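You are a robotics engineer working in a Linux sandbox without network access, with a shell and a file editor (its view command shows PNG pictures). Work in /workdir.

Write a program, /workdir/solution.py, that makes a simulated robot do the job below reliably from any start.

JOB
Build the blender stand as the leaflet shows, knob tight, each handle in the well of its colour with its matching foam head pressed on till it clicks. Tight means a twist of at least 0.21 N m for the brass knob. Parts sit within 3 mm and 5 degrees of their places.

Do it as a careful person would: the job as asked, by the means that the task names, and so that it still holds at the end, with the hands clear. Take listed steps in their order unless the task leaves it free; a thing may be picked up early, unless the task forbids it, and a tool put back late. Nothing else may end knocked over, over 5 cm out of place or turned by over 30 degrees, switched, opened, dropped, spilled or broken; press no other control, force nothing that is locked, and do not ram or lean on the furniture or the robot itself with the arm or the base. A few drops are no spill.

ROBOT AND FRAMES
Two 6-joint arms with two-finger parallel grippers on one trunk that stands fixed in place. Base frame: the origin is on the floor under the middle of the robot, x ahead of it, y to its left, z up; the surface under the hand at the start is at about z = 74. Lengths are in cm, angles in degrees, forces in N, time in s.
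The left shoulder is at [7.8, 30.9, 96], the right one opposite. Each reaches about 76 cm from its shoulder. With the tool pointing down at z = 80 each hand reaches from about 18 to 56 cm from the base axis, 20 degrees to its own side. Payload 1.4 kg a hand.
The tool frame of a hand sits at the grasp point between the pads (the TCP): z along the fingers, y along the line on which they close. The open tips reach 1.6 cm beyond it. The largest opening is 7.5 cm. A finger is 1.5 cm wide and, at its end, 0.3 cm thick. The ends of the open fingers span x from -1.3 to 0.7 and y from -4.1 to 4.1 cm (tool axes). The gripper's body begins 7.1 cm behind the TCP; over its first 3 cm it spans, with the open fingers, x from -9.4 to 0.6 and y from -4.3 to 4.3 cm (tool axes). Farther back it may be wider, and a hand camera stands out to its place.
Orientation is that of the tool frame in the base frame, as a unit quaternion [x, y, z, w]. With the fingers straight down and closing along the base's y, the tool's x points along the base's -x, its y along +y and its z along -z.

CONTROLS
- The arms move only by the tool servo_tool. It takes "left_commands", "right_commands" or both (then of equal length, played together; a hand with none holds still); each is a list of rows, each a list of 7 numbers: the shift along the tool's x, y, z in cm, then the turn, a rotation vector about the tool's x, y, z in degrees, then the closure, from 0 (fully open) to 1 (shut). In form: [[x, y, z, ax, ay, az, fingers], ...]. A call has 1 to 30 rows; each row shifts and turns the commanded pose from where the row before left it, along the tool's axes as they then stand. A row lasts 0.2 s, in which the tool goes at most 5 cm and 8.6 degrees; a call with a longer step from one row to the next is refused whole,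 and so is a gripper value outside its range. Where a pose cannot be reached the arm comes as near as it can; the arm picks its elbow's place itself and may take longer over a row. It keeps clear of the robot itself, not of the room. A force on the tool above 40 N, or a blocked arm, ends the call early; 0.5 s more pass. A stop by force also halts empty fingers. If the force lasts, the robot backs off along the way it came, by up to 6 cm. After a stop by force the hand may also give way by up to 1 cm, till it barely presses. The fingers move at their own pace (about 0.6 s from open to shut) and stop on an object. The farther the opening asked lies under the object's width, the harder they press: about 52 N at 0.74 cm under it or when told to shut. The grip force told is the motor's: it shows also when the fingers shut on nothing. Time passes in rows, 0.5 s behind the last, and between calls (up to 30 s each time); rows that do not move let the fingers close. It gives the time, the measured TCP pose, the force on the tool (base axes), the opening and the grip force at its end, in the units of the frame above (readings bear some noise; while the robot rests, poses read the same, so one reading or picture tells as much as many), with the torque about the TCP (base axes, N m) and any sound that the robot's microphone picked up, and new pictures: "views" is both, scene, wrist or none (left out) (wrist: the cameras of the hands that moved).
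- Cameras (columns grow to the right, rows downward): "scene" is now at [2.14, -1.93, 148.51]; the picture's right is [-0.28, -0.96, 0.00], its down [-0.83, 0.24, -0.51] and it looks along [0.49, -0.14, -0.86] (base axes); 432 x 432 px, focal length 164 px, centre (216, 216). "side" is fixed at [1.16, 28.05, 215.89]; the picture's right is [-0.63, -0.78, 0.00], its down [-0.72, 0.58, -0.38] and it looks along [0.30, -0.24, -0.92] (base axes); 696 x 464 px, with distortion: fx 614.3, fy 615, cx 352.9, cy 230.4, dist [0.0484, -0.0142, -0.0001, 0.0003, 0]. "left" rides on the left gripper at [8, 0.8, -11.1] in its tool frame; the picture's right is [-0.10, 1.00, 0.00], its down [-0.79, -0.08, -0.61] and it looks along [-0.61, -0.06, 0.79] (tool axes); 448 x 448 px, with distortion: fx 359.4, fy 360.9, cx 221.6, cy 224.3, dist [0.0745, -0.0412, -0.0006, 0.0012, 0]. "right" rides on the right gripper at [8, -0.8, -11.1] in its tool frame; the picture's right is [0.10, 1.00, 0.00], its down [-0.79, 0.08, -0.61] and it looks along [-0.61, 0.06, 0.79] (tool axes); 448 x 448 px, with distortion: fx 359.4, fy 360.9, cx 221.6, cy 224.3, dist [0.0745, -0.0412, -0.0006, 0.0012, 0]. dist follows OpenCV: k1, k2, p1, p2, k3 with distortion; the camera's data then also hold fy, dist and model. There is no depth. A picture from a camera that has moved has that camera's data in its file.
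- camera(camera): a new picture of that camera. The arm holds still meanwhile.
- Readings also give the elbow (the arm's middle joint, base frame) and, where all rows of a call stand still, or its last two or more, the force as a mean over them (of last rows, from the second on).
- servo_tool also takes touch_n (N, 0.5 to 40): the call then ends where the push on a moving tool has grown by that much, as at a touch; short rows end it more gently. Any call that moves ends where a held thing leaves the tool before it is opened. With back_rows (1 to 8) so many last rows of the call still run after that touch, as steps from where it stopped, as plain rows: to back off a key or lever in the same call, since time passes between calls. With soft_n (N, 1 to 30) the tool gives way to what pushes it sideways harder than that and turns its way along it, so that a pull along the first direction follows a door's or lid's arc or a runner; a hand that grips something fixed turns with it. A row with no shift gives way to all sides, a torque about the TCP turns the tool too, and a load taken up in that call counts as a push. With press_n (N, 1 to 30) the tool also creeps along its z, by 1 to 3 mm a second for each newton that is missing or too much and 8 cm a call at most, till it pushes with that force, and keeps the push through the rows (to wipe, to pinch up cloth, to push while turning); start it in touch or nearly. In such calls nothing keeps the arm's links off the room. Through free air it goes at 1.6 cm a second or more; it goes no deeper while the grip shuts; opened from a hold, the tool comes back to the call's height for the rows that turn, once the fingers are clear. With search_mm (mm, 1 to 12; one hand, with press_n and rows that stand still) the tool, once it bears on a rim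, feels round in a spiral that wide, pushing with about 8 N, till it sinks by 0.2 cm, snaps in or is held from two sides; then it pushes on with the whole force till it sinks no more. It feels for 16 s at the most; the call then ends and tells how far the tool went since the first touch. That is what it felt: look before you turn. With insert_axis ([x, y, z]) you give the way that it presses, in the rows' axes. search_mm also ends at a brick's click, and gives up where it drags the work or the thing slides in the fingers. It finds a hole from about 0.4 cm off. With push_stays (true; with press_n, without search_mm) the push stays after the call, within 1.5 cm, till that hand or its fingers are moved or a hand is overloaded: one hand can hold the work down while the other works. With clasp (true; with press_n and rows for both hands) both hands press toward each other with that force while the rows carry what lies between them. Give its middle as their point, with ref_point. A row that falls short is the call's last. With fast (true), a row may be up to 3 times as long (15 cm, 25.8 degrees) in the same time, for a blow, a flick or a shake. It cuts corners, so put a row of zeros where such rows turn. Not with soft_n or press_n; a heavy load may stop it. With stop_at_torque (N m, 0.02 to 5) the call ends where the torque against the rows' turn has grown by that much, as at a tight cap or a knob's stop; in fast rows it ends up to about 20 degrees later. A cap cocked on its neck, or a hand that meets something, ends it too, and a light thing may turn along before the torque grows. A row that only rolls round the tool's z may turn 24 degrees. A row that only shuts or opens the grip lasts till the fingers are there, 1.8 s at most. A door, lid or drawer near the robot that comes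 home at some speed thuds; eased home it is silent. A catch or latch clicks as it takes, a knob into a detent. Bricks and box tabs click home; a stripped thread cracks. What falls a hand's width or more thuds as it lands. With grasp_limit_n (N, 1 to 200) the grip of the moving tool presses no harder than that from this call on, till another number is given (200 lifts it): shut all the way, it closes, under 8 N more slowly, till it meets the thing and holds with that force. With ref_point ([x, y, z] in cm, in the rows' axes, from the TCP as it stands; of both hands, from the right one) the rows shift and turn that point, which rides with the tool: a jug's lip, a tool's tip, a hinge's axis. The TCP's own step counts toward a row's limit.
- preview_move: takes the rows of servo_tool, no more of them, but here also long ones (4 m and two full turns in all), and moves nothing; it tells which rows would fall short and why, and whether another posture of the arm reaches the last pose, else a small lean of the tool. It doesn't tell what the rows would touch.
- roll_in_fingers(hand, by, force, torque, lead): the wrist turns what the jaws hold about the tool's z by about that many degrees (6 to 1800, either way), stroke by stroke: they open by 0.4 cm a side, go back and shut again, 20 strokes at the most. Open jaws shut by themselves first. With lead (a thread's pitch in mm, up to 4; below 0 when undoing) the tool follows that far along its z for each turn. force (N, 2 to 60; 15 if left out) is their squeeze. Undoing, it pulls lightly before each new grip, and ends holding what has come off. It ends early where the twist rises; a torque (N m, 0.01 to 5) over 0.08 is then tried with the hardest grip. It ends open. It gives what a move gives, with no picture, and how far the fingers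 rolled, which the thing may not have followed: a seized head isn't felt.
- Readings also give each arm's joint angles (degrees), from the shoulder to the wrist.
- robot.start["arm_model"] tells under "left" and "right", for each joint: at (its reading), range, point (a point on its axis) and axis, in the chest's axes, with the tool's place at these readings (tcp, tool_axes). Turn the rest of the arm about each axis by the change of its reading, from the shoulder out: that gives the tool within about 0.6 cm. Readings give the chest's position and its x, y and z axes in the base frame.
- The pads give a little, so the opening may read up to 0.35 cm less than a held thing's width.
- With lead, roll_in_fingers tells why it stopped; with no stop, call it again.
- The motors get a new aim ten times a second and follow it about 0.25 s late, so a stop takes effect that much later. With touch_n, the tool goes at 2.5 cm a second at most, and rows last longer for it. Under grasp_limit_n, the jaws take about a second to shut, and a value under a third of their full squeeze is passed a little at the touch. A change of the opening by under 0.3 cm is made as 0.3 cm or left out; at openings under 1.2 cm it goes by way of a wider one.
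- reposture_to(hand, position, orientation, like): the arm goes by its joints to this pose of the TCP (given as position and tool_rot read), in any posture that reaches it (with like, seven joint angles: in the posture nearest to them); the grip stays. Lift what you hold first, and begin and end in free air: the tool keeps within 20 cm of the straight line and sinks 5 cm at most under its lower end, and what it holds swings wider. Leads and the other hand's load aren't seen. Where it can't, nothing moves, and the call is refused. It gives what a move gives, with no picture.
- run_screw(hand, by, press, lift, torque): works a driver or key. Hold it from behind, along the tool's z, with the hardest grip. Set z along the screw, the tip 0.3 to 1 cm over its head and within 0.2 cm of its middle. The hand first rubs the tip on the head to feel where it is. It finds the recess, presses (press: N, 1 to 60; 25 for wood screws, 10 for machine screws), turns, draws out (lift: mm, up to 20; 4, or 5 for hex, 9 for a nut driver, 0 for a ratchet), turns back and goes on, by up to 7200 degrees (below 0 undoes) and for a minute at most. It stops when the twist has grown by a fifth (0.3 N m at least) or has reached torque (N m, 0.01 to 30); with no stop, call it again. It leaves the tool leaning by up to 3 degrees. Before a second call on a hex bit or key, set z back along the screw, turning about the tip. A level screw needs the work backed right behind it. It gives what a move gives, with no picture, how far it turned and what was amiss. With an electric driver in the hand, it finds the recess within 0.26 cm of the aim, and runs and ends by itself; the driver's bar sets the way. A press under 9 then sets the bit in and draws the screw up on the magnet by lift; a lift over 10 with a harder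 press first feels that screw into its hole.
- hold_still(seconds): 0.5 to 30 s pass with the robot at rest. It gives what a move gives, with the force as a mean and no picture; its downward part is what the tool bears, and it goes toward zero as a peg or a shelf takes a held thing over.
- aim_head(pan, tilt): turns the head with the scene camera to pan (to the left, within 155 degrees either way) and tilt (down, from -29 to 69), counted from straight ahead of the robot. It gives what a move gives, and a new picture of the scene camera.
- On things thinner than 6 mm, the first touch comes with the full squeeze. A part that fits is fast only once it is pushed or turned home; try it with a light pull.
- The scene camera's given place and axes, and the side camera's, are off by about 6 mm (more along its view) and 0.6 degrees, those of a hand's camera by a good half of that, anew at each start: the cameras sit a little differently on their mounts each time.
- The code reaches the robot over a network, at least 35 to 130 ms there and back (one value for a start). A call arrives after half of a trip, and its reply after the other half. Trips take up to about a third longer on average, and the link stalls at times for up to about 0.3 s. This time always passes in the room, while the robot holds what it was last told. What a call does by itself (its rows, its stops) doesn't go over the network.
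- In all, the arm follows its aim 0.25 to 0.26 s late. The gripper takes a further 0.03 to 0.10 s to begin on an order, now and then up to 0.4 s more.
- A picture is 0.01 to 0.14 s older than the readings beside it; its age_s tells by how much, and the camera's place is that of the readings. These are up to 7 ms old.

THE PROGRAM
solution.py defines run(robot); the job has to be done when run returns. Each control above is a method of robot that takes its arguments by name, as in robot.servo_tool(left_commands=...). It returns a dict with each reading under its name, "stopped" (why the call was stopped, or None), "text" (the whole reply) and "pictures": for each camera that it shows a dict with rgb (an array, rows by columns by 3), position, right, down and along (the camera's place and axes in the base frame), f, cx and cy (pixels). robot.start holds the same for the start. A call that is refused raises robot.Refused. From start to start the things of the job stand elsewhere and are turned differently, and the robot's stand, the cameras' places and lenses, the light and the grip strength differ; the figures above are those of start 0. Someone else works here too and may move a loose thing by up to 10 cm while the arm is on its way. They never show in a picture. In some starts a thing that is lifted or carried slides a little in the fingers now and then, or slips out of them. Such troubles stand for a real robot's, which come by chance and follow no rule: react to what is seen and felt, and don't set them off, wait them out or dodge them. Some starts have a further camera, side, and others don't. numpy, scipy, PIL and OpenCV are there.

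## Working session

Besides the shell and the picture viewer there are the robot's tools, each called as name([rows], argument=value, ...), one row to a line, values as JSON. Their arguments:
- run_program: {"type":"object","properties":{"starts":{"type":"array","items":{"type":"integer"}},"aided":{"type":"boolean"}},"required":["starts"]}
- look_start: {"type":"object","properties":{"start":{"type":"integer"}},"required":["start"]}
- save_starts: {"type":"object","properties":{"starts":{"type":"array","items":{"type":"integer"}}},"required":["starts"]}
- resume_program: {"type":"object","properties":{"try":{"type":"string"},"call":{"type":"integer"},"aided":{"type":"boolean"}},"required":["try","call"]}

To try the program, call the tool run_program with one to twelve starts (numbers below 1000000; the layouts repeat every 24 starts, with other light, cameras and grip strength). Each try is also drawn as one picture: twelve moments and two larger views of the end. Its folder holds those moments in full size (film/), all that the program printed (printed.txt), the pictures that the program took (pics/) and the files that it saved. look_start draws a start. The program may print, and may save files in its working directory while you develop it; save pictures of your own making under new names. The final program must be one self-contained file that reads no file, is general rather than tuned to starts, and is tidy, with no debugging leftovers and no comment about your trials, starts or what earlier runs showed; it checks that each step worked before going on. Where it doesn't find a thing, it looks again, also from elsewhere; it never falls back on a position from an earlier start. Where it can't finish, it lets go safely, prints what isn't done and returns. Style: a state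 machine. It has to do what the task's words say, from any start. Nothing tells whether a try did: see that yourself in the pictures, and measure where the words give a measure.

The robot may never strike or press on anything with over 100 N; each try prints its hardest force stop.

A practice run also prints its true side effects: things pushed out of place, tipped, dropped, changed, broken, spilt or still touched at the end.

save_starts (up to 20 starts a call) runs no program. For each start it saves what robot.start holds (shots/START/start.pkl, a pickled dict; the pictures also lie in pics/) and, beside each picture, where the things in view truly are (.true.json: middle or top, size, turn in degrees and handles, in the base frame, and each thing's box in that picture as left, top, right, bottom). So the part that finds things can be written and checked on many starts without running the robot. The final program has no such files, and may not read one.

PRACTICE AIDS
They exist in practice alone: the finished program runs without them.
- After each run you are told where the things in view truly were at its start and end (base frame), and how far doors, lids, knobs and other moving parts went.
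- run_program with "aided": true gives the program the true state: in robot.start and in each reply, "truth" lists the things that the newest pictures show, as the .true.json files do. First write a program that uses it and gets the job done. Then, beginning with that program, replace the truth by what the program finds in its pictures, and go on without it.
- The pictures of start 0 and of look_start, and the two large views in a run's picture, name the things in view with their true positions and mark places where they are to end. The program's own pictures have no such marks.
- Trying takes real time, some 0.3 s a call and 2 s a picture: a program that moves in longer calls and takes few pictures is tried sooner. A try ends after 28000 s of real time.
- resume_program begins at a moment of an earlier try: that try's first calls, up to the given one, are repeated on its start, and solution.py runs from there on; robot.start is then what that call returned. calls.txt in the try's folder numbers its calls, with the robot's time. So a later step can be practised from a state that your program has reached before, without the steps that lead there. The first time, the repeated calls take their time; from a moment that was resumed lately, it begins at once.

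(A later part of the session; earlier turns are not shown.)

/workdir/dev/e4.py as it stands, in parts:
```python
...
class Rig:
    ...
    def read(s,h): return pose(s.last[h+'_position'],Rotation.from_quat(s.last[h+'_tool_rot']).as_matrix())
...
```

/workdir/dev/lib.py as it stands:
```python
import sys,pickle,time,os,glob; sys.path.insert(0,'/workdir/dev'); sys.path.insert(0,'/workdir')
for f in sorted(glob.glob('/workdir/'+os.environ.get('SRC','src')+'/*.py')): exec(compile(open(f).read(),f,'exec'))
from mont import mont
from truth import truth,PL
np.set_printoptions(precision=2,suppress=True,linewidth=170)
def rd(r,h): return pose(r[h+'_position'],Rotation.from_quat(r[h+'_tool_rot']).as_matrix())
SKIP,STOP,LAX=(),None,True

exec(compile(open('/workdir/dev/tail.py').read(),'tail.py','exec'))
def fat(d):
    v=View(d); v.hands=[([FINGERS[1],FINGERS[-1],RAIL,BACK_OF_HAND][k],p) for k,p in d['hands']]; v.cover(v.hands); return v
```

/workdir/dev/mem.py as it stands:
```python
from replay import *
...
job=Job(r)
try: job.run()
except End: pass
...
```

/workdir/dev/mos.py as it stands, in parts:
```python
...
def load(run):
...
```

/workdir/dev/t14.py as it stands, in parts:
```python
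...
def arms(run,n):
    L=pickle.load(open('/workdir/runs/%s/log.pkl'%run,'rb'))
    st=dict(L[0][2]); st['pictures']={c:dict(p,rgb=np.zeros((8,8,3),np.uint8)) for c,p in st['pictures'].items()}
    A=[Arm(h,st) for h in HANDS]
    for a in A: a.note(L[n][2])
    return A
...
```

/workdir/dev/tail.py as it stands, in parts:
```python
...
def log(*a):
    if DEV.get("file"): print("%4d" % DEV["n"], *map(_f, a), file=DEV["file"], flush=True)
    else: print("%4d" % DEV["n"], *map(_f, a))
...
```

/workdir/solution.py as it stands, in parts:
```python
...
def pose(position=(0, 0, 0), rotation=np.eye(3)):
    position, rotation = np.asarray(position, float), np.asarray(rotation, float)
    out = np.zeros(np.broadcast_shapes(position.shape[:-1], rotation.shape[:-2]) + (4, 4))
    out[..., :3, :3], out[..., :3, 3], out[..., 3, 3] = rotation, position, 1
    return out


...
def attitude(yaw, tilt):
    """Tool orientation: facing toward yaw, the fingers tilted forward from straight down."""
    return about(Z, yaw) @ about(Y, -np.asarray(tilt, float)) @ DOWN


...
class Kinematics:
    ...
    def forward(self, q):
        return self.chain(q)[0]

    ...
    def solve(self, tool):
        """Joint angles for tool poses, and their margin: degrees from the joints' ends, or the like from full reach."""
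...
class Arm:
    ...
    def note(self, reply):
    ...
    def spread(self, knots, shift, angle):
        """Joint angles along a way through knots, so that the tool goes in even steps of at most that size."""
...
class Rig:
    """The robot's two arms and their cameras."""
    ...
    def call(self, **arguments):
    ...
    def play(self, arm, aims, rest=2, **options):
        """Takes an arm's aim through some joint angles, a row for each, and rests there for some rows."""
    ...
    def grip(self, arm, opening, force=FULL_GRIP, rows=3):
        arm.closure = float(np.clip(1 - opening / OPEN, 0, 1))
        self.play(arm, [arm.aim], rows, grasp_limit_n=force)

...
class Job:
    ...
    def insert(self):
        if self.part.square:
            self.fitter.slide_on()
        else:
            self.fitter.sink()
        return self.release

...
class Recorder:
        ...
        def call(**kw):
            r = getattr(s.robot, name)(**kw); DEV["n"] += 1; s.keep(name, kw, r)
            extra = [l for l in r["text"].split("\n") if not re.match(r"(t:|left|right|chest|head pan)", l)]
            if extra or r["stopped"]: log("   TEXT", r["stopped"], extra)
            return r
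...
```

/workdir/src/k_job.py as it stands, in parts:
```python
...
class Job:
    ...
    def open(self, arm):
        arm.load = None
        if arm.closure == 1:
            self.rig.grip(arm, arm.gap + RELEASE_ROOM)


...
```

```bash
cd /workdir; cat src/k_job.py; cat dev/tail.py; cat lg.sh; ls runs runs/* | head -80
```

```text
# ---------------------------------------------------------------------------------------------- the job

PATIENCE = 8  # troubles and detours with one part before it is given up


class Job:
    """The state machine. Each state is a method that returns the next one."""

    def __init__(self, robot):
        self.robot, self.rig = robot, Rig(robot)
        self.bench = self.planner = self.scout = None
        self.part = self.choice = self.arm = self.fitter = None
        self.aside, self.shut_in = False, []  # whether the part is only to be set down elsewhere; others that are
        self.troubles, self.handle_checks, self.reviews = Counter(), Counter(), 0

    def run(self):
        state = self.survey
        while state:
            log("--", state.__name__, self.part.name if self.part else "")  # dev
            try:
                state = state()
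            except (Trouble, ArithmeticError, ValueError, LookupError, cv2.error) as trouble:
                print(f"Trouble: {trouble}.")
                if not isinstance(trouble, Trouble): log("CRASH", traceback.format_exc())  # dev
                self.troubles[self.part] += 1
                state = self.recover if self.troubles[self.part] < PATIENCE + 3 else self.finish

    # ------------------------------------------------------------------ finding things

    def survey(self):
        """Finds the plate, calibrates the arms on it and maps the table."""
        for arm in self.rig.arms:
            self.rig.follow(arm, [arm.kinematics.solve(parking(arm))[0]], rest=0)
        scene = View(self.robot.aim_head(pan=0, tilt=55)["pictures"]["scene"])
        rough, _ = spot_plate(scene, (25, -35), (75, 35))
        bench = self.bench = Bench(rough)
        self.planner = Planner(self.rig, bench)
        self.scout = Scout(self.rig, bench, self.planner)
        shots = self.scout.sweep(SURVEY + ROUND_THE_PLATE)
        sightings = [(shot, *seen) for shot in shots for seen in [sight_plate(shot, rough)] if seen]
        bench.frame = bench.plate = calibrate(self.rig.arms, sightings, rough)
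        log("plate", self.bench.plate[:3, 3], heading(self.bench.plate[:3, 0]), len(sightings), [a.offsets for a in self.rig.arms])  # dev
        take_stock(bench, [view_of(shot) for shot in shots])
        self.shut_in = [part for part in bench.parts.values() if self.planner.shut_in(part)]
        log("shut in", [part.name for part in self.shut_in])  # dev
        return self.choose

    def choose(self):
        """The next part of the leaflet's first open step: far seats first, and what gave trouble last."""
        todo = [part for part in self.bench.parts.values() if not part.seated]
        if not todo:
            return self.review
        self.shut_in = [part for part in self.shut_in if self.troubles[part] < 3]
        part = min(self.shut_in or todo, key=lambda p: (p.step, self.troubles[p] // 3, -self.bench.seat(p)[0, 3]))
        self.part, self.aside, self.fitter = part, bool(self.shut_in), None
        if self.part.name in SKIP: self.part.seated = True; return self.choose  # dev
        if self.part.kind == STOP: return None  # dev
        return self.locate if self.troubles[part] < PATIENCE else self.finish

    def locate(self):
        """Takes a close look at the part. After trouble with a head, its handle is looked at first."""
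        part = self.part
        if part.kind == "head" and self.troubles[part] > self.handle_checks[part]:
            self.handle_checks[part], handle = self.troubles[part], self.bench.parts[part.mates[0]]
            if handle.seated and not part.fast and not self.scout.witness(handle):
                handle.seated = False
                return self.choose
        found = None if part.pose is None else self.scout.inspect(part, part.pose)
        if found is None:
            part.lose()
            found = self.scout.hunt(part, part.last_seen)
        if found is None:
            self.troubles[part] += 1
            raise Trouble(f"the {part.name} is nowhere to be seen")
        part.pose, part.keyed = found, not part.square or slope_of(found) < 25
        return self.plan

    def plan(self):
        """Chooses the arm and the grip. Where there is none, a part that is in the way is moved first."""
        self.choice = self.planner.pick(self.part, self.aside)
        if self.choice is not None:
            return self.approach
        blocker = None if self.aside else self.planner.blocker(self.part)
        if blocker is None:
            raise Trouble(f"no way to take the {self.part.name}")
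        self.part, self.aside = blocker, True
        return self.locate

    # ------------------------------------------------------------------ taking a part

    def approach(self):
        part, choice = self.part, self.choice
        arm, part.pose = choice.arm, choice.pose
        self.arm = arm
        log("pick", arm.hand, "cost", choice.cost, "angles", arm.kinematics.solve(choice.pose @ choice.grip)[0], "tilt", angle_between((choice.pose @ choice.grip)[:3, 2], -Z))  # dev
        self.scout.park(self.rig.other(arm))
        self.rig.grip(arm, part.width + PICK_ROOM, rows=0)
        self.scout.go(arm, shifted(part.pose @ choice.grip, PICK_RISE * Z))
        views = self.rig.look(arm)
        found = refit(sights_of(self.bench, views, part), part.known_shape, part.pose, pose(part.middle),
                      [0.4, 0.4, 0.3, 1.5, 1.5, 1.5])
        log("hover", found.pose[:3, 3] - part.pose[:3, 3], "share", found.share, found.count)  # dev
        show("hover", views, part.shape, found.pose)  # dev
        if found.share < 0.45:
            raise Trouble(f"the {part.name} isn't where it was")
        part.pose = found.pose
        return self.grasp

    def grasp(self):
        part, arm, rig = self.part, self.arm, self.rig
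        place, tool = part.pose, part.pose @ self.choice.grip
        rig.straight(arm, shifted(tool, 1.2 * Z))
        rig.steer(arm, shifted(tool, 0.6 * Z))
        rig.steer(arm, tool)
        before = arm.tool  # dev
        rig.grip(arm, 0)
        log("grasp: miss", step_to(before, tool), "gap", arm.gap, "of", part.width, "force", arm.force, "moved", step_to(before, arm.tool), "sag", arm.sag)  # dev
        if not part.fills(arm.gap):
            raise Trouble(f"the fingers missed the {part.name}")
        arm.load = Load(part, inverse(arm.tool) @ place)
        part.lose()
        if self.bench.over_seat(part, place):
            seat = self.bench.seat(part)
            spin = heading(place[:3, 0]) - heading(seat[:3, 0])
            self.fitter = Fitter(self.scout, arm, seat @ pose(rotation=about(Z, spin - wrap(spin, 90) * part.square)))
            return self.align
        rig.straight(arm, shifted(arm.tool, PICK_RISE * Z))
        return self.heft

    def heft(self):
        """Sees how the part lies in the fingers."""
        views = self.rig.look(self.arm)
        was = self.arm.tool @ self.arm.load.pose  # dev
        found = measure_held(self.bench, self.arm, views, [0.15, 0.15, 0.15, 2, 3, 2])
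        log("held", step_to(was, found.pose), "share", found.share, found.count, "gap", self.arm.gap)  # dev
        show("held", views, self.part.shape, found.pose)  # dev
        return self.carry

    def carry(self):
        part, arm = self.part, self.arm
        place, to_seat = self.planner.put(arm, self.aside)
        fitter = Fitter(self.scout, arm, place)
        log("put", to_seat, place[:3, 3], "slope", slope_of(place), "angles", arm.kinematics.solve(fitter.tool_for(0))[0], "tilt", angle_between(fitter.tool_for(0)[:3, 2], -Z))  # dev
        self.scout.park(self.rig.other(arm))
        self.scout.go(arm, fitter.tool_for(part.entry + 2 if to_seat else 4), pace=2.0)
        self.fitter = fitter
        return self.align if to_seat else self.set_down

    def set_down(self):
        """Puts the part on the mat, to take it anew."""
        self.fitter.touch_down()
        self.part.pose = self.arm.tool @ self.arm.load.pose
        self.let_go(PICK_RISE)
        self.troubles[self.part] += 1
        self.shut_in = [part for part in self.shut_in if part is not self.part]
        return self.choose

    # ------------------------------------------------------------------ putting it in

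    def align(self):
        part, fitter = self.part, self.fitter
        fitter.call_observer()
        for rise in (1.4, 0.5):
            if fitter.rise() > part.entry + rise:
                fitter.lower(part.entry + rise, 0.3, 12)
            fitter.sight()
        return {"knob": self.screw_on, "head": self.press_on}.get(part.kind, self.insert)

    def insert(self):
        if self.part.square:
            self.fitter.slide_on()
        else:
            self.fitter.sink()
        return self.release

    def screw_on(self):
        fitter = self.fitter
        fitter.enter(self.part.entry, 0.35, 5)
        fitter.aside = pose()
        self.scout.park(self.rig.other(self.arm))
        Turner(self.rig, self.planner, self.arm, fitter.tool_for(fitter.rise() - 0.1)).tighten()
        return self.release

    def press_on(self):
        self.fitter.press_on()
        return self.release

    def let_go(self, rise):
        arm = self.arm
        self.rig.grip(arm, self.part.width + RELEASE_ROOM)
        arm.load = None
        self.rig.straight(arm, shifted(arm.tool, rise * Z))

    def release(self):
        part = self.part
        top = STUD_TOP - part.seat[2] if part.square else part.height
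        rise, part.pose = self.fitter.rise(), self.fitter.place
        self.let_go(max(top + 1.8 - part.grip - rise, 2))
        return self.check

    def check(self):
        part = self.part
        views, slack = self.scout.anchored_views(self.rig.arms, apply(part.pose, part.grip * Z))
        part.seated = confirm(self.bench, views, slack, part) or self.scout.witness(part)
        if not part.seated:
            raise Trouble(f"the {part.name} isn't in its place")
        return self.choose

    # ------------------------------------------------------------------ troubles and the end

    def recover(self):
        """Goes on with a part that is still in the hand, or sets it down for a new grip; else starts that part anew."""
        part, arm, fitter = self.part, self.arm, self.fitter
        if part is None:
            return self.survey
        if arm is None or arm.load is None:
            return self.open_up
        self.fitter = None
        if not part.fills(arm.gap):
            arm.load, part.last_seen = None, apply(arm.tool, PAD)
            return self.open_up
        if part.fast:
            part.pose = arm.tool @ arm.load.pose
            self.let_go(3)
            return self.check if part.kind == "head" else self.choose
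        self.rig.straight(arm, fitter.tool_for(part.entry + 2) if fitter else shifted(arm.tool, Z))
        self.aside = self.aside or self.troubles[part] % 2 == 0 or self.troubles[part] >= PATIENCE
        return self.carry if self.aside else self.heft

    def open_up(self):
        if self.arm is not None and self.arm.closure == 1:
            self.rig.grip(self.arm, self.part.width + RELEASE_ROOM)
        return self.choose

    def review(self):
        """Looks the finished stand over from both sides."""
        self.reviews += 1
        views, slack, middle = [], [], self.bench.plate[:3, 3] + 7 * Z
        for arm in self.rig.arms:
            self.scout.park(self.rig.other(arm))
            for aside in (-35, 35):
                yaw = heading(middle - arm.kinematics.root) + aside
                self.scout.go(arm, self.scout.viewpoint(arm, middle, 34, 62, facing(yaw, 15)))
                seen = self.scout.anchored_views([arm], middle)
                views, slack = views + seen[0], slack + seen[1]
        for part in self.bench.parts.values():
            if part.name != "spacer":
                part.seated = confirm(self.bench, views, slack, part) or self.scout.witness(part)
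        done = all(part.seated for part in self.bench.parts.values())
        return self.finish if done or self.reviews > 2 else self.choose

    def finish(self):
        """Sets down what is still held, takes both hands clear and tells how things stand."""
        for arm, step in itertools.product(self.rig.arms, (self.unload, self.open, self.scout.park)) if self.scout else ():
            try:
                step(arm)
            except Trouble as trouble:
                print(f"Trouble: {trouble}.")
        undone = [part.name for part in (self.bench.parts if self.bench else all_parts()).values() if not part.seated]
        print(f"Not done: {', '.join(undone)}." if undone else "The stand is built.")

    def unload(self, arm):
        if arm.load is not None and not arm.load.part.fast:
            held = arm.tool @ arm.load.pose
            height = held[2, 3] - arm.load.part.depth(held[:3, 2]) - self.bench.floor(held[:3, 3])
            Fitter(self.scout, arm, shifted(held, -height * Z)).touch_down()

    def open(self, arm):
        arm.load = None
        if arm.closure == 1:
            self.rig.grip(arm, arm.gap + RELEASE_ROOM)


def run(robot):
    Job(robot).run()


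import pickle, os, re, time, traceback
np.set_printoptions(precision=2, suppress=True, linewidth=200)
DEV = {"n": 0, "t0": time.process_time(), "show": None}
def _f(a):
    if isinstance(a, (float, np.floating)): return "%.2f" % a
    if isinstance(a, (list, tuple)): return "[" + " ".join(_f(x) for x in a) + "]"
    if isinstance(a, np.ndarray): return "[" + " ".join(_f(float(x)) for x in a.ravel()) + "]"
    return str(a)
def log(*a):
    if DEV.get("file"): print("%4d" % DEV["n"], *map(_f, a), file=DEV["file"], flush=True)
    else: print("%4d" % DEV["n"], *map(_f, a))
def show(tag, views, shape, place, others=()):
    if DEV["show"]: DEV["show"](tag, views, shape, place, others)
class Recorder:
    def __init__(s, robot):
        s.robot, s.start, s.Refused, s.log = robot, robot.start, robot.Refused, []
        s.keep("start", {}, robot.start)
    def keep(s, name, kw, r):
        r = dict(r); r["pictures"] = {c: {k: v for k, v in p.items() if k != "rgb"} for c, p in (r.get("pictures") or {}).items()}
        s.log.append((name, kw, r))
    def __getattr__(s, name):
        def call(**kw):
            r = getattr(s.robot, name)(**kw); DEV["n"] += 1; s.keep(name, kw, r)
            extra = [l for l in r["text"].split("\n") if not re.match(r"(t:|left|right|chest|head pan)", l)]
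            if extra or r["stopped"]: log("   TEXT", r["stopped"], extra)
            return r
        return call
def run(robot):
    rec = Recorder(robot); DEV["file"] = open("log.txt", "w")
    import builtins; globals()["print"] = lambda *a, **k: builtins.print(*a, **k) if k else log("PRINT", *a)
    try:
        job = Job(rec); DEV["job"] = job; job.run()
    except Exception:
        log("CRASH", traceback.format_exc()); builtins.print("CRASH")
    finally:
        log("cpu", time.process_time() - DEV["t0"], "sim", rec.log[-1][2]["t"])
        pickle.dump(rec.log, open("log.pkl", "wb"))
#!/bin/bash
# lg.sh RUN first last [all]
awk -v a=$2 -v b=$3 '$1>=a && $1<=b' runs/$1/log.txt | if [ -z "$4" ]; then grep -v "^ *[0-9]* *to \|-- \|^ *[0-9]* found"; else cat; fi | cut -c1-${W:-190}
runs:
003_start0
004_start0
005_start0
006_start13
006_start22
006_start8
007_start0
008_start0
008_start1
008_start10
008_start11
008_start12
008_start14
008_start16
008_start17
008_start2
008_start3
008_start4
008_start8
009_start3
009_start4
010_start3
011_start3
012_start3
012_start8
013_start3
013_start7
014_start3
014_start7
015_start13
015_start18
015_start20
015_start3
015_start7
015_start9
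016_start0
016_start13
016_start18
016_start20
016_start4
016_start9
017_start15
017_start19
017_start21
017_start23
017_start25
017_start34
017_start35
017_start36
017_start41
017_start46
017_start5
017_start6

runs/003_start0:
calls.txt
film
film.png
log.pkl
pics
printed.txt
solution.py

runs/004_start0:
calls.txt
film
film.png
log.pkl
pics
pnp.pkl
printed.txt
solution.py
x.npy

runs/005_start0:
calls.txt
film
film.png
log.pkl
```

```bash
cd /workdir; cat dev/rp.py; cat dev/pic.py; cat dev/mem.py; cat dev/t25.py; cat dev/t26.py; cat dev/ed.py; free -m; nproc
```

```text
from replay import *
import lib
a=sys.argv; replay('/workdir/runs/'+a[1],int(a[2]),int(a[3]),a[4].split(',') if len(a)>4 else None,quiet=True)
import sys,glob,pickle,os,cv2; sys.path.insert(0,'/workdir')
from mont import mont
# pic.py RUN call[:cam] ... -> v/show.png (whole pictures)
run='/workdir/runs/'+sys.argv[1]; L=pickle.load(open(run+'/log.pkl','rb'))
num=dict(zip([i for i,l in enumerate(L) if l[2]['pictures']],sorted({int(os.path.basename(f).split('_')[0]) for f in glob.glob(run+'/pics/*.png')})))
ims=[]
for a in sys.argv[2:]:
    i=int(a.split(':')[0]); i=max(k for k in num if k<=i)
    for c in L[i][2]['pictures']:
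        if ':' in a and c[0]!=a.split(':')[1][0]: continue
        im=cv2.resize(cv2.imread('%s/pics/%03d_%s.png'%(run,num[i],c)),(448,448)); im=(255*(im/255.)**0.7).astype('uint8'); cv2.putText(im,'%d %s'%(i,c),(3,16),0,.6,(0,0,255),2); ims.append(im)
mont(ims,min(3,len(ims)),'/workdir/v/show.png')
from replay import *
import resource, lib
print('start',rss())
G=vars(lib); old=G['log']
G['log']=lambda *a: print(rss(),'%.0fs'%time.process_time(),*a[:2])
r=Replay('/workdir/runs/'+sys.argv[1],int(sys.argv[2])); print('loaded',rss())
job=Job(r)
try: job.run()
except End: pass
print(rss())
# command chain from rows vs readings, from the log alone
from lib import *
run='/workdir/runs/'+sys.argv[1]; h=sys.argv[2]; L=pickle.load(open(run+'/log.pkl','rb'))
kin=Kinematics(h,L[0][2]['arm_model'][h]); cmd=rd(L[0][2],h); a,b,st=(int(x) for x in sys.argv[3:6]); last=-99
for i,(n,k,r) in enumerate(L):
    rows=k.get(h+'_commands')
    if not rows: continue
    for row in rows: cmd=nudged(cmd,np.array(row[:6]))
    T=rd(r,h); extra=[l for l in r["text"].split("\n") if not re.match(r"(t:|left|right|chest|head pan)", l)]
    rest=len(rows)>1 and not np.any(np.abs(np.array(rows[-2:])[:,:6])>1e-6)
    if a<=i<=b and (rest and i-last>=st or r['stopped'] or extra):
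        last=i; print(i,len(rows),'dq',kin.solve(cmd)[0]-kin.solve(T)[0],'dp',cmd[:3,3]-T[:3,3],'at',np.round(T[:3,3]),(r['stopped'] or '')[:60],str(extra)[:100] if extra else '')
    if r['stopped'] or 'out of reach' in r['text']: cmd=T
from lib import *
run='/workdir/runs/'+sys.argv[1]; h=sys.argv[2]; L=pickle.load(open(run+'/log.pkl','rb'))
kin=Kinematics(h,L[0][2]['arm_model'][h]); cmd=rd(L[0][2],h); a,b=(int(x) for x in sys.argv[3:5])
for i,(n,k,r) in enumerate(L):
    rows=k.get(h+'_commands')
    if not rows: continue
    for row in rows: cmd=nudged(cmd,np.array(row[:6]))
    T=rd(r,h)
    if a<=i<=b: print(i,len(rows),'q',np.round(kin.solve(T)[0],1),'dq',np.round(kin.solve(cmd)[0]-kin.solve(T)[0],1),'p',T[:3,3],'F',np.round(r.get(h+'_mean force',r[h+'_wrist_force']),0),'Tz',r[h+'_ft_torque'][2],'gap',r[h+'_finger_gap'],(r['stopped'] or '')[:50])
    if r['stopped'] or 'out of reach' in r['text']: cmd=T
def edit(p,*pairs):
    p='/workdir/src/'+p; s=open(p).read()
    for a,b in zip(pairs[::2],pairs[1::2]):
        if isinstance(a,tuple):
            assert s.count(a[0])==1,(p,s.count(a[0]),a); i=s.index(a[0]); j=s.index(a[1],i+1) if a[1] else len(s); s=s[:i]+b+s[j:]
        else:
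            assert s.count(a)==1,(p,s.count(a),a); s=s.replace(a,b)
    open(p,'w').write(s)
               total        used        free      shared  buff/cache   available
Mem:            3984         368        3457          13         385        3616
Swap:              0           0           0
2
```

```bash
cd /workdir; grep -h "PRINT\|TEXT" runs/017_start36/log.txt | cut -c1-220 | uniq -c | awk '{$1="";print}' | head -70; echo; grep -h "PRINT" runs/017_start6/log.txt | cut -c1-200; echo; grep -h "PRINT" runs/017_start15/log.txt | cut -c1-200;
```

```text
 118 PRINT Trouble: the disc isn't where it was.
 361 PRINT Trouble: the fingers missed the knob.
 413 TEXT stopped in row 11 (left hand): the torque grew by the amount asked; the commanded pose is now the measured one [stopped in row 11 (left hand): the torque grew by the amount asked; the commanded pose is now t
 629 PRINT Trouble: the fingers missed the purple handle.
 771 TEXT stopped in row 5 (left hand): the force on the tool passed its limit at 58 N (the readings are from after the stop); the commanded pose is now the measured one [stops so far: 1, the hardest at 58 N stopped i
 771 PRINT Trouble: the left arm was stopped (stopped in row 5 (left hand): the force on the tool passed its limit at 58 N (the readings are from after the stop); the commanded pose is now the measured one).
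 771 PRINT Trouble: the left arm can't follow a straight line.
 772 TEXT None [stops so far: 1, the hardest at 58 N]
 773 TEXT None [stops so far: 1, the hardest at 58 N]
 774 TEXT None [stops so far: 1, the hardest at 58 N]
 775 TEXT None [stops so far: 1, the hardest at 58 N]
 776 TEXT None [stops so far: 1, the hardest at 58 N]
 777 TEXT None [stops so far: 1, the hardest at 58 N]
 778 TEXT None [stops so far: 1, the hardest at 58 N]
 779 TEXT None [stops so far: 1, the hardest at 58 N]
 780 TEXT None [stops so far: 1, the hardest at 58 N]
 781 TEXT None [stops so far: 1, the hardest at 58 N]
 782 TEXT None [stops so far: 1, the hardest at 58 N]
 783 TEXT None [stops so far: 1, the hardest at 58 N]
 784 TEXT None [stops so far: 1, the hardest at 58 N]
 785 TEXT None [stops so far: 1, the hardest at 58 N]
 786 TEXT None [stops so far: 1, the hardest at 58 N]
 787 TEXT None [stops so far: 1, the hardest at 58 N]
 788 TEXT None [stops so far: 1, the hardest at 58 N]
 789 TEXT None [stops so far: 1, the hardest at 58 N]
 790 TEXT None [stops so far: 1, the hardest at 58 N]
 791 TEXT None [stops so far: 1, the hardest at 58 N]
 792 TEXT None [stops so far: 1, the hardest at 58 N]
 793 TEXT None [stops so far: 1, the hardest at 58 N]
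 794 TEXT None [stops so far: 1, the hardest at 58 N]
 795 TEXT None [stops so far: 1, the hardest at 58 N]
 796 TEXT None [stops so far: 1, the hardest at 58 N]
 797 TEXT None [stops so far: 1, the hardest at 58 N]
 798 TEXT None [stops so far: 1, the hardest at 58 N]
 799 TEXT None [stops so far: 1, the hardest at 58 N]
 800 TEXT None [stops so far: 1, the hardest at 58 N]
 801 TEXT None [stops so far: 1, the hardest at 58 N]
 802 TEXT None [stops so far: 1, the hardest at 58 N]
 803 TEXT None [stops so far: 1, the hardest at 58 N]
 804 TEXT None [stops so far: 1, the hardest at 58 N]
 805 TEXT None [stops so far: 1, the hardest at 58 N]
 806 TEXT None [stops so far: 1, the hardest at 58 N]
 807 TEXT None [stops so far: 1, the hardest at 58 N]
 808 TEXT None [stops so far: 1, the hardest at 58 N]
 809 TEXT None [stops so far: 1, the hardest at 58 N]
 810 TEXT None [stops so far: 1, the hardest at 58 N]
 811 TEXT None [stops so far: 1, the hardest at 58 N]
 812 TEXT None [stops so far: 1, the hardest at 58 N]
 813 TEXT None [stops so far: 1, the hardest at 58 N]
 814 TEXT None [stops so far: 1, the hardest at 58 N]
 815 TEXT None [stops so far: 1, the hardest at 58 N]
 816 TEXT None [stops so far: 1, the hardest at 58 N]
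 817 TEXT None [stops so far: 1, the hardest at 58 N]
 818 TEXT None [stops so far: 1, the hardest at 58 N]
 819 TEXT None [stops so far: 1, the hardest at 58 N]
 820 TEXT None [stops so far: 1, the hardest at 58 N]
 821 TEXT None [stops so far: 1, the hardest at 58 N]
 822 TEXT None [stops so far: 1, the hardest at 58 N]
 823 TEXT None [stops so far: 1, the hardest at 58 N]
 824 TEXT None [stops so far: 1, the hardest at 58 N]
 825 TEXT None [stops so far: 1, the hardest at 58 N]
 826 TEXT None [stops so far: 1, the hardest at 58 N]
 827 TEXT None [stops so far: 1, the hardest at 58 N]
 828 TEXT None [stops so far: 1, the hardest at 58 N]
 829 TEXT None [stops so far: 1, the hardest at 58 N]
 830 TEXT None [stops so far: 1, the hardest at 58 N]
 831 TEXT None [stops so far: 1, the hardest at 58 N]
 832 TEXT None [stops so far: 1, the hardest at 58 N]
 833 TEXT None [stops so far: 1, the hardest at 58 N]
 834 TEXT None [stops so far: 1, the hardest at 58 N]

  64 PRINT Trouble: the fingers missed the spacer.
1072 PRINT Trouble: the right arm fell short.
1223 PRINT Trouble: the teal handle is nowhere to be seen.
1285 PRINT Trouble: the teal handle is nowhere to be seen.
1339 PRINT Trouble: the teal handle is nowhere to be seen.
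1393 PRINT Trouble: no way to take the teal handle.
1407 PRINT Trouble: no way to take the teal handle.
1408 PRINT Not done: teal handle.

 239 PRINT Trouble: the knob isn't where it was.
 246 PRINT Trouble: the knob isn't where it was.
 563 PRINT Trouble: the fingers missed the green handle.
 577 PRINT Trouble: the fingers missed the green handle.
 803 PRINT Trouble: no way to take the orange handle.
 859 PRINT Trouble: no way to take the orange handle.
 919 PRINT Trouble: the orange handle is nowhere to be seen.
 974 PRINT Trouble: the green handle isn't where it was.
1056 PRINT Trouble: the right arm was stopped (stopped in row 4 (right hand): the held thing left the tool; the commanded pose is now the measured one).
1162 PRINT Trouble: the orange handle is nowhere to be seen.
1218 PRINT Trouble: the orange handle is nowhere to be seen.
1219 PRINT Not done: orange handle, teal head, blue head, purple head, pink head, red head, orange head, yellow head, green head.
```

```bash
cd /workdir; cat > lg.sh <<'EOF'
#!/bin/bash
# lg.sh RUN first last [all]
awk -v a=$2 -v b=$3 '$1>=a && $1<=b' runs/$1/log.txt | grep -v "TEXT None \[stops so far[^]]*\]$" | if [ -z "$4" ]; then grep -v "^ *[0-9]* *to \|-- \|^ *[0-9]* found"; else cat; fi | cut -c1-${W:-190}
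EOF
sed -i 's/(t:|left|right|chest|head pan)/(t:|left|right|chest|head pan|stops so far)/' dev/tail.py dev/t25.py
./lg.sh 017_start36 755 790 all | head -50; cd dev; python t26.py 017_start36 left 760 775 | cut -c1-200
```

```text
 755   sight: change [-1.06 0.28 0.05 2.62 8.04 0.16] share 0.93 156 at [-1.45 0.55 4.81 3.32 8.96 0.49] [0.10 0.10]
 756    to 4.75 [-1.67 1.05 -1.27 2.95 3.07 -0.27] F [3.05 -1.42 -0.86] T [0.11 0.29 0.00] rise 3.48
 757    to 3.32 [-0.85 0.86 -0.79 2.48 1.31 0.08] F [-2.22 2.40 5.21] T [0.17 0.23 0.04] rise 2.60
 758    to 3.15 [-0.81 0.87 -0.79 2.47 1.44 0.06] F [-5.70 3.86 3.43] T [0.19 0.18 0.05] rise 2.39
 759    to 1.90 [-0.44 0.70 -0.46 1.96 0.79 0.15] F [-2.56 2.50 6.49] T [0.25 0.19 -0.03] rise 1.54
 760    to 1.40 [-0.20 0.58 -0.36 1.58 0.42 0.25] F [-2.29 2.70 6.55] T [0.22 0.23 0.02] rise 1.14
 761    to 1.00 [0.04 0.46 -0.15 1.35 -0.02 0.27] F [-2.73 2.57 7.13] T [0.21 0.22 0.02] rise 0.97
 761   PECK 1
 762    to 1.50 [0.09 0.17 -0.24 0.71 -0.20 0.02] F [0.08 0.96 -4.78] T [0.07 -0.08 0.01] rise 1.26
 763   slid? [-2.81 1.51 0.68 10.31 22.83 -0.12] 0.83 139 was 0.59 76
 763   slid? [-2.80 1.50 0.67 10.22 22.68 -0.19] 0.83 137 was 0.83 139
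 763   sight: change [-2.81 1.51 0.68 10.31 22.83 -0.12] share 0.83 139 at [-2.73 1.66 1.95 10.97 22.65 0.02] [0.10 0.10]
 764    to 1.72 [0.26 -0.02 -0.19 1.81 -0.91 0.24] F [0.45 0.59 4.05] T [0.01 0.10 0.03] rise 1.57
 765    to 1.48 [0.34 0.06 -0.13 1.78 -0.96 0.34] F [-2.76 1.26 4.82] T [0.03 0.13 0.02] rise 1.41
 766    to 1.24 [0.31 0.04 -0.21 1.79 -0.94 0.32] F [-2.21 0.91 4.59] T [0.04 0.12 0.01] rise 1.08
 767    to 1.00 [0.34 0.04 -0.07 1.85 -1.01 0.27] F [-3.96 2.08 6.39] T [0.14 0.24 0.00] rise 1.03
 768    to 0.79 [0.46 0.02 0.09 1.74 -1.36 0.28] F [-5.42 2.91 7.26] T [0.08 0.24 -0.03] rise 0.99
 768   PECK 2
 769    to 1.50 [0.71 -0.08 0.21 1.50 -1.85 0.33] F [-0.55 -0.06 -5.74] T [-0.08 -0.09 -0.02] rise 1.71
 770   slid? [-4.11 1.57 1.52 15.21 34.87 -1.36] 0.94 148 was 0.52 64
 770   slid? [-4.11 1.57 1.53 15.32 34.84 -1.13] 0.95 150 was 0.94 148
 770   sight: change [-4.11 1.57 1.52 15.21 34.87 -1.36] share 0.94 148 at [-3.46 1.43 3.14 16.55 33.10 -0.33] [0.10 0.10]
 771    TEXT stopped in row 5 (left hand): the force on the tool passed its limit at 58 N (the readings are from after the stop); the commanded pose is now the measured one [stops so far: 1,
 771 PRINT Trouble: the left arm was stopped (stopped in row 5 (left hand): the force on the tool passed its limit at 58 N (the readings are from after the stop); the commanded pose is now t
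 771 -- recover pink handle
 771 PRINT Trouble: the left arm can't follow a straight line.
 771 -- recover pink handle
 772 -- carry pink handle
 772 put False [31.01 -9.03 76.05] slope 90.00 angles [-55.16 56.72 69.57 32.74 -9.78 -23.90] tilt 23.05
 774 -- set_down pink handle
 775    to 3.89 [-0.17 0.08 -0.22 1.10 0.30 -0.97] F [-0.32 0.43 2.69] T [0.04 0.07 -0.04] rise 4.10
 776    to 3.36 [-0.15 0.01 -0.13 0.55 0.38 -0.80] F [-0.12 0.96 2.78] T [0.06 0.08 -0.09] rise 3.51
 777    to 2.82 [-0.09 -0.03 -0.07 0.49 0.31 -0.66] F [-0.12 0.86 2.63] T [0.06 0.07 -0.08] rise 2.90
 778    to 2.28 [-0.07 -0.01 -0.18 0.47 0.24 -0.47] F [-0.07 0.85 2.68] T [0.04 0.09 -0.01] rise 2.35
 779    to 1.74 [-0.05 0.02 -0.07 0.38 0.22 -0.31] F [-0.48 1.28 2.72] T [0.08 0.09 -0.07] rise 1.81
 780    to 1.20 [-0.08 -0.07 -0.02 0.38 0.11 -0.39] F [-0.05 0.77 2.69] T [0.09 0.09 -0.06] rise 1.26
 781    to 0.99 [-0.02 -0.05 -0.10 0.36 0.09 -0.17] F [0.44 -0.30 2.12] T [0.04 0.09 -0.10] rise 0.99
 782    to 0.72 [0.02 0.03 -0.10 0.30 0.23 -0.10] F [-2.26 4.15 2.10] T [0.02 0.07 -0.07] rise 0.71
 783    to 0.45 [-0.02 0.00 -0.05 0.30 0.20 -0.14] F [-3.06 4.88 2.43] T [0.05 0.08 -0.03] rise 0.47
 784    to 0.18 [0.01 -0.04 0.02 0.05 -0.25 0.33] F [-0.76 1.68 3.19] T [0.04 0.05 -0.09] rise 0.18
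 785    to -0.09 [0.04 0.15 0.08 -0.12 -0.20 0.24] F [-0.55 0.82 4.57] T [0.09 0.02 -0.03] rise -0.01
 786    to -0.36 [-0.16 0.21 0.07 -0.16 -0.16 0.24] F [-1.04 1.20 8.62] T [0.10 0.09 -0.06] rise 0.01
 788 -- choose pink handle
 788 -- locate orange handle
760 3 q [-31.7  13.3 134.5 -18.9  -3.   -3.3] dq [ 1.6  0.2 -0.  -1.6  4.6  1.7] p [42.21  8.39 85.7 ] F [-2.  3.  7.] Tz 0.02 gap 2.44 
761 3 q [-31.7  13.9 134.7 -20.3  -3.1  -3.3] dq [ 1.6  0.4 -0.1 -1.2  4.6  1.7] p [42.38  8.29 85.51] F [-3.  3.  7.] Tz 0.02 gap 2.44 
762 4 q [-31.7  13.3 134.6 -20.1  -2.5  -3.5] dq [ 1.6 -0.4 -0.5  0.9  4.1  1.9] p [42.39  8.1  85.92] F [ 0.  1. -5.] Tz 0.01 gap 2.44 
763 1 q [-31.7  13.3 134.6 -20.1  -2.5  -3.5] dq [ 1.6 -0.4 -0.6  0.9  4.1  1.9] p [42.38  8.1  85.93] F [ 1.  0. -4.] Tz -0.01 gap 2.44 
764 11 q [-33.8  25.8 152.9 -76.1  -5.8  -1.3] dq [ 2.5 -0.6  0.4 -0.1  4.6  1.4] p [42.14  7.68 85.88] F [0. 1. 4.] Tz 0.03 gap 2.44 
765 3 q [-33.7  26.5 152.9 -76.9  -5.8  -1.3] dq [ 2.3 -0.5  0.3 -0.1  4.7  1.4] p [42.22  7.76 85.7 ] F [-3.  1.  5.] Tz 0.02 gap 2.44 
766 3 q [-33.8  27.5 152.9 -77.9  -5.9  -1.3] dq [ 2.4 -0.7  0.3  0.2  4.8  1.4] p [42.19  7.74 85.38] F [-2.  1.  5.] Tz 0.01 gap 2.44 
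767 3 q [-33.7  27.8 152.8 -78.1  -5.8  -1.2] dq [ 2.4 -0.2  0.2 -0.4  4.7  1.3] p [42.21  7.73 85.28] F [-4.  2.  6.] Tz 0.0 gap 2.44 
768 3 q [-33.6  28.5 152.7 -79.   -5.6  -1.1] dq [ 2.3 -0.1  0.2 -0.1  4.5  1.2] p [42.29  7.72 85.22] F [-5.  3.  7.] Tz -0.03 gap 2.44 
769 4 q [-33.6  26.6 152.6 -77.6  -5.7  -1. ] dq [ 2.3 -1.   0.2  1.9  4.6  1.1] p [42.46  7.65 86.05] F [-1. -0. -6.] Tz -0.02 gap 2.44 
770 1 q [-33.6  26.6 152.6 -77.6  -5.7  -1. ] dq [ 2.3 -1.1  0.2  1.9  4.6  1.1] p [42.47  7.65 86.05] F [-0. -0. -6.] Tz 0.0 gap 2.44 
771 17 q [-33.9  31.6 151.4 -83.   -6.7   0. ] dq [  2.   41.4 -10.2 -66.9   4.3   3.5] p [43.07  7.45 85.23] F [-7. -1.  9.] Tz 0.41 gap 2.44 stopped in row 5 (left hand): the force on the too
772 3 q [-32.1  28.8 151.5 -80.7  -2.3   1.9] dq [-0.1 -0.7  0.   1.6 -0.3  0.6] p [43.32  7.58 86.26] F [ 2. -2. -6.] Tz 0.06 gap 2.44 
774 26 q [-56.3  52.6  66.1  38.2  -6.6 -23.7] dq [-0.   0.4  0.1 -0.6 -0.6 -0.7] p [ 35.6  -14.06  81.73] F [-1.  1.  2.] Tz -0.08 gap 2.44 
775 3 q [-56.6  52.8  66.5  37.5  -7.8 -24.2] dq [-0.   0.6 -0.3 -0.5 -0.6 -0.8] p [ 35.67 -14.09  81.45] F [-0.  0.  3.] Tz -0.04 gap 2.44 
```

```bash
cd /workdir; ./lg.sh 017_start6 1055 1090 all | head -50; cd dev; python t26.py 017_start6 right 1068 1076 | cut -c1-200; python - <<'EOF'
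import pickle
L=pickle.load(open('/workdir/runs/017_start6/log.pkl','rb'))
print(L[1072][2]['text'][-600:])
EOF
```

```text
1055    to 1.15 [-0.20 0.12 -0.09 -0.10 0.49 -0.12] F [-2.60 -1.09 -0.54] T [-0.14 0.03 -0.01] rise 1.06
1056   handle [0.02 0.07 -0.10 -0.16 -0.13] 0.95 76
1056   sight: change [-0.03 0.04 -0.04 -0.42 -0.42 0.12] share 0.84 91 at [-0.23 0.15 1.03 -0.51 0.06 0.01] [0.10 0.10]
1056 -- press_on pink head
1057    to 0.95 [-0.09 0.04 -0.07 0.06 0.21 -0.28] F [-7.47 -4.52 -0.48] T [-0.02 -0.11 0.02] rise 0.88
1058    to 0.69 [-0.08 0.01 -0.05 0.29 0.36 -0.28] F [-2.35 -0.60 2.02] T [-0.10 0.00 0.02] rise 0.64
1059    to 0.51 [0.20 0.03 -0.02 0.26 -0.30 -0.25] F [1.38 1.34 3.47] T [-0.07 0.00 0.00] rise 0.52
1060    to 0.33 [0.20 0.01 0.12 0.25 -0.29 -0.27] F [0.27 1.22 4.15] T [-0.06 0.03 -0.05] rise 0.50
1061    to 0.15 [0.24 0.02 0.20 0.25 -0.39 -0.20] F [0.72 0.99 5.73] T [-0.08 0.03 -0.03] rise 0.43
1062    press 4 [0.23 0.04 0.13 0.17 -0.49 -0.15] F [4.79 3.47 8.87] gap 2.57 rise 0.28
1063    press 8 [0.18 -0.01 0.02 0.16 -0.32 -0.18] F [-5.81 -3.36 7.60] gap 2.57 rise 0.14
1064    TEXT None [heard: snap]
1064    press 12 [0.11 -0.02 -0.22 0.14 -0.07 -0.21] F [-1.95 -1.50 9.69] gap 2.57 rise -0.05
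1065 -- release pink head
1067 -- check pink head
1068 check pink head [-0.03 0.01 -0.01] slope 0.76 yaw 39.89 share 0.76 108 sz 0.01 [0.10 0.10]
1068 -- choose pink head
1068 -- locate orange head
1072 PRINT Trouble: the right arm fell short.
1072 -- recover orange head
1072 -- open_up orange head
1072 -- choose orange head
1072 -- locate orange head
1074 check orange handle [-0.08 0.02 -0.07] slope 1.90 yaw -39.74 share 0.92 45 sz 0.08 [0.10]
1078 inspect orange head [49.05 -36.49 74.47] slope 18.31 yaw -0.57 share 0.79 115 like 0.88 [18.31 17.81 18.75 25.16 24.73 168.21 168.24] [1.67 1.66 1.67 1.57 1.58 1.09 1.09]
1078 -- plan orange head
1078 -- approach orange head
1078 pick right cost 0.82 angles [-14.47 43.04 97.25 27.43 -1.57 57.37] tilt 12.38
1081 hover [-0.05 0.11 0.13] share 0.86 68
1081 -- grasp orange head
1085 grasp: miss [0.08 0.12 0.03 -0.34 0.42 -0.20] gap 2.57 of 2.79 force [-5.61 0.38 3.76] moved [0.01 0.05 0.04 -0.03 0.04 -0.02] sag [0.58 0.52 -0.51 -1.25 -0.83 1.26]
1086 -- heft orange head
1087 held [-0.18 0.12 -0.17 -2.28 0.70 0.34] share 0.92 55 gap 2.57
1087 -- carry orange head
1087 put True [51.52 -5.36 83.94] slope 0.00 angles [28.48 53.12 54.20 54.88 5.09 19.24] tilt 18.50
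1088 -- align orange head
1088 observer -53.92 [-18.44 18.44 6.99]
1090    to 2.05 [0.35 0.25 -0.19 0.26 -0.66 -0.04] F [-2.42 -0.84 2.00] T [0.05 0.09 -0.04] rise 1.86
1068 1 q [33.9 50.6 53.5 47.  -3.   3.1] dq [-0.1  0.8 -1.8  1.   1.   2.4] p [51.38  1.79 89.5 ] F [-2. -2. -3.] Tz 0.04 gap 3.72 
1070 16 q [  1.4  56.8  50.2  78.5   9.1 -58.2] dq [-0.1 -3.4  6.8 -3.3  0.6  2.1] p [ 50.88 -35.25  86.12] F [-0. -0.  2.] Tz -0.08 gap 3.72 
1071 1 q [  1.3  56.7  50.3  78.2   9.  -58.3] dq [-0.  -3.3  6.7 -3.   0.7  2.2] p [ 50.94 -35.26  86.09] F [-1.  0.  2.] Tz -0.02 gap 3.72 
1072 16 q [  1.4  61.1  36.1  86.4  10.  -58.4] dq [-10.6 -44.8  83.2 -72.3  -9.2  60.1] p [ 52.58 -35.43  88.72] F [-8.  0. -1.] Tz -0.07 gap 3.72 
1073 13 q [ 27.    6.3 112.8  22.9  -0.1   0. ] dq [ 0.4  0.2  0.3 -3.2  0.2  1.1] p [ 42.11 -11.55  93.9 ] F [4. 2. 1.] Tz 0.01 gap 3.72 
1074 1 q [ 27.    6.3 112.8  22.7  -0.1   0.1] dq [ 0.4  0.2  0.2 -3.1  0.2  1. ] p [ 42.15 -11.53  93.91] F [5. 2. 1.] Tz 0.01 gap 3.72 
1075 13 q [  1.3  52.7  58.8  75.2   9.4 -57.3] dq [ 0.3  0.5 -0.6 -1.4 -0.1  0.3] p [ 49.05 -35.37  85.86] F [-0.  1.  3.] Tz -0.02 gap 3.72 
1076 1 q [  1.3  52.7  58.8  75.1   9.4 -57.3] dq [ 0.3  0.4 -0.6 -1.2 -0.1  0.3] p [ 49.1  -35.38  85.81] F [1. 0. 2.] Tz -0.05 gap 3.72 
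ool_rot: [-0.499, 0.861, -0.062, -0.069]
right_wrist_force: [-8.5, 0.1, -1.3]
right_ft_torque: [0.1, -0.02, -0.07]
right_finger_gap: 3.72
right_gripper_force: 0.1
right_joint angles: [1.4, 61.0, 0.0, 36.3, 86.2, 100.0, -58.5]
right_elbow: [31.11, -29.4, 108.78]
right hand out of reach, approached as far as the arm can: row 1 (row 1: joint 4 at its end (1 is at the shoulder); short by 0.4 cm and 0.0 degrees)
right joints allow a turn about the tool's z of: [0.0, -50.0]
chest position: [-0.0, -0.02, 96.0]
chest axes: [[1.0, 0.0, 0.0], [0.0, 1.0, 0.0], [0.0, 0.0, 1.0]]
head pan, tilt: [0.1, 55.0]
```

```bash
cd /workdir; cat build.py; grep -n "TEXT" runs/017_start6/log.txt | cut -c1-150 | head -5; cat > dev/x_repo.py <<'EOF'


def run(robot):
    rig = Rig(robot); arm = rig.arms[0]; kin = arm.kinematics; P = print
    def sync(q, like=True):
        T = kin.forward(q); rd = q * kin.sign + [0, 0, 0, 0, 90, 0]; rd = np.insert(rd, 2, 0)
        kw = dict(like=[float(a) for a in rd]) if like else {}
        r = robot.reposture_to(hand="left", position=[float(a) for a in T[:3, 3]], orientation=[float(a) for a in Rotation.from_matrix(T[:3, :3]).as_quat()], **kw)
        arm.note(r); P("sync t", r["t"], r["stopped"], [l for l in r["text"].split("\n") if not re.match(r"(t:|left|right|chest|head pan)", l)], "dq", q - arm.read)
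        arm.aim = arm.wanted = q; arm.lead = np.zeros(6)
        rig.play(arm, [q], 3); P("  after rest dq", q - arm.read)
    def tour():
        for T in (pose([45, -5, 92], attitude(-30, 20)), pose([50, 45, 92], attitude(20, 20)), pose([27, 43, 97], attitude(0, 0))):
            q = kin.solve(T)[0]
            rig.play(arm, arm.spread([arm.aim, q], 3, 6)[1:], 3); P("  tour dq", q - arm.read, "dp", T[:3, 3] - kin.forward(arm.read)[:3, 3])
    P("start", robot.start["t"]); tour()
    q0 = kin.solve(pose([30, 40, 99], attitude(10, 10)))[0]
    sync(q0); tour()
    r = rig.call(left_commands=[[0, 0, 0, 2, -2, 3, 0.0], [1, 0, 0, 0, 0, 0, 0.0]]); P("desync", r["t"]); tour()
    sync(q0); tour()
    r = rig.call(left_commands=[[0, 0, 0, 2, -2, 3, 0.0], [1, 0, 0, 0, 0, 0, 0.0]]); P("desync", r["t"])
    sync(arm.read.copy()); tour()
    sync(arm.aim.copy()); tour()
    rig.grip(arm, 3); sync(arm.aim + [0, 0, 0, 0, 0, 2]); P(arm.gap); tour()
EOF
python build.py dev dev/x_repo.py; tail -5 solution.py | cut -c1-100
```

```text
import sys,glob,re
# build.py final | build.py dev [extra python lines...]
src=''.join(open(f).read() for f in sorted(glob.glob('/workdir/src/*.py')))
if sys.argv[1]=='final': out=''.join(l for l in src.splitlines(True) if not l.rstrip().endswith('# dev'))
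else: out=src+'\nSKIP,STOP,LAX=(),None,False\n'+open('/workdir/dev/tail.py').read()+'\n'+'\n'.join(open(a).read() if a.endswith('.py') else a for a in sys.argv[2:])+'\n'
compile(out,'solution.py','exec'); open('/workdir/solution.py','w').write(out); print(len(out.splitlines()),'lines')
249: 380    TEXT stopped in row 8 (right hand): the torque grew by the amount asked; the commanded pose is now the measured one [stopped in row 8 (rig
670: 829    TEXT None [heard: snap]
737: 893    TEXT None [heard: snap]
776: 930    TEXT None [heard: snap]
826: 979    TEXT None [heard: snap]
2434 lines
    r = rig.call(left_commands=[[0, 0, 0, 2, -2, 3, 0.0], [1, 0, 0, 0, 0, 0, 0.0]]); P("desync", r["
    sync(arm.read.copy()); tour()
    sync(arm.aim.copy()); tour()
    rig.grip(arm, 3); sync(arm.aim + [0, 0, 0, 0, 0, 2]); P(arm.gap); tour()
```

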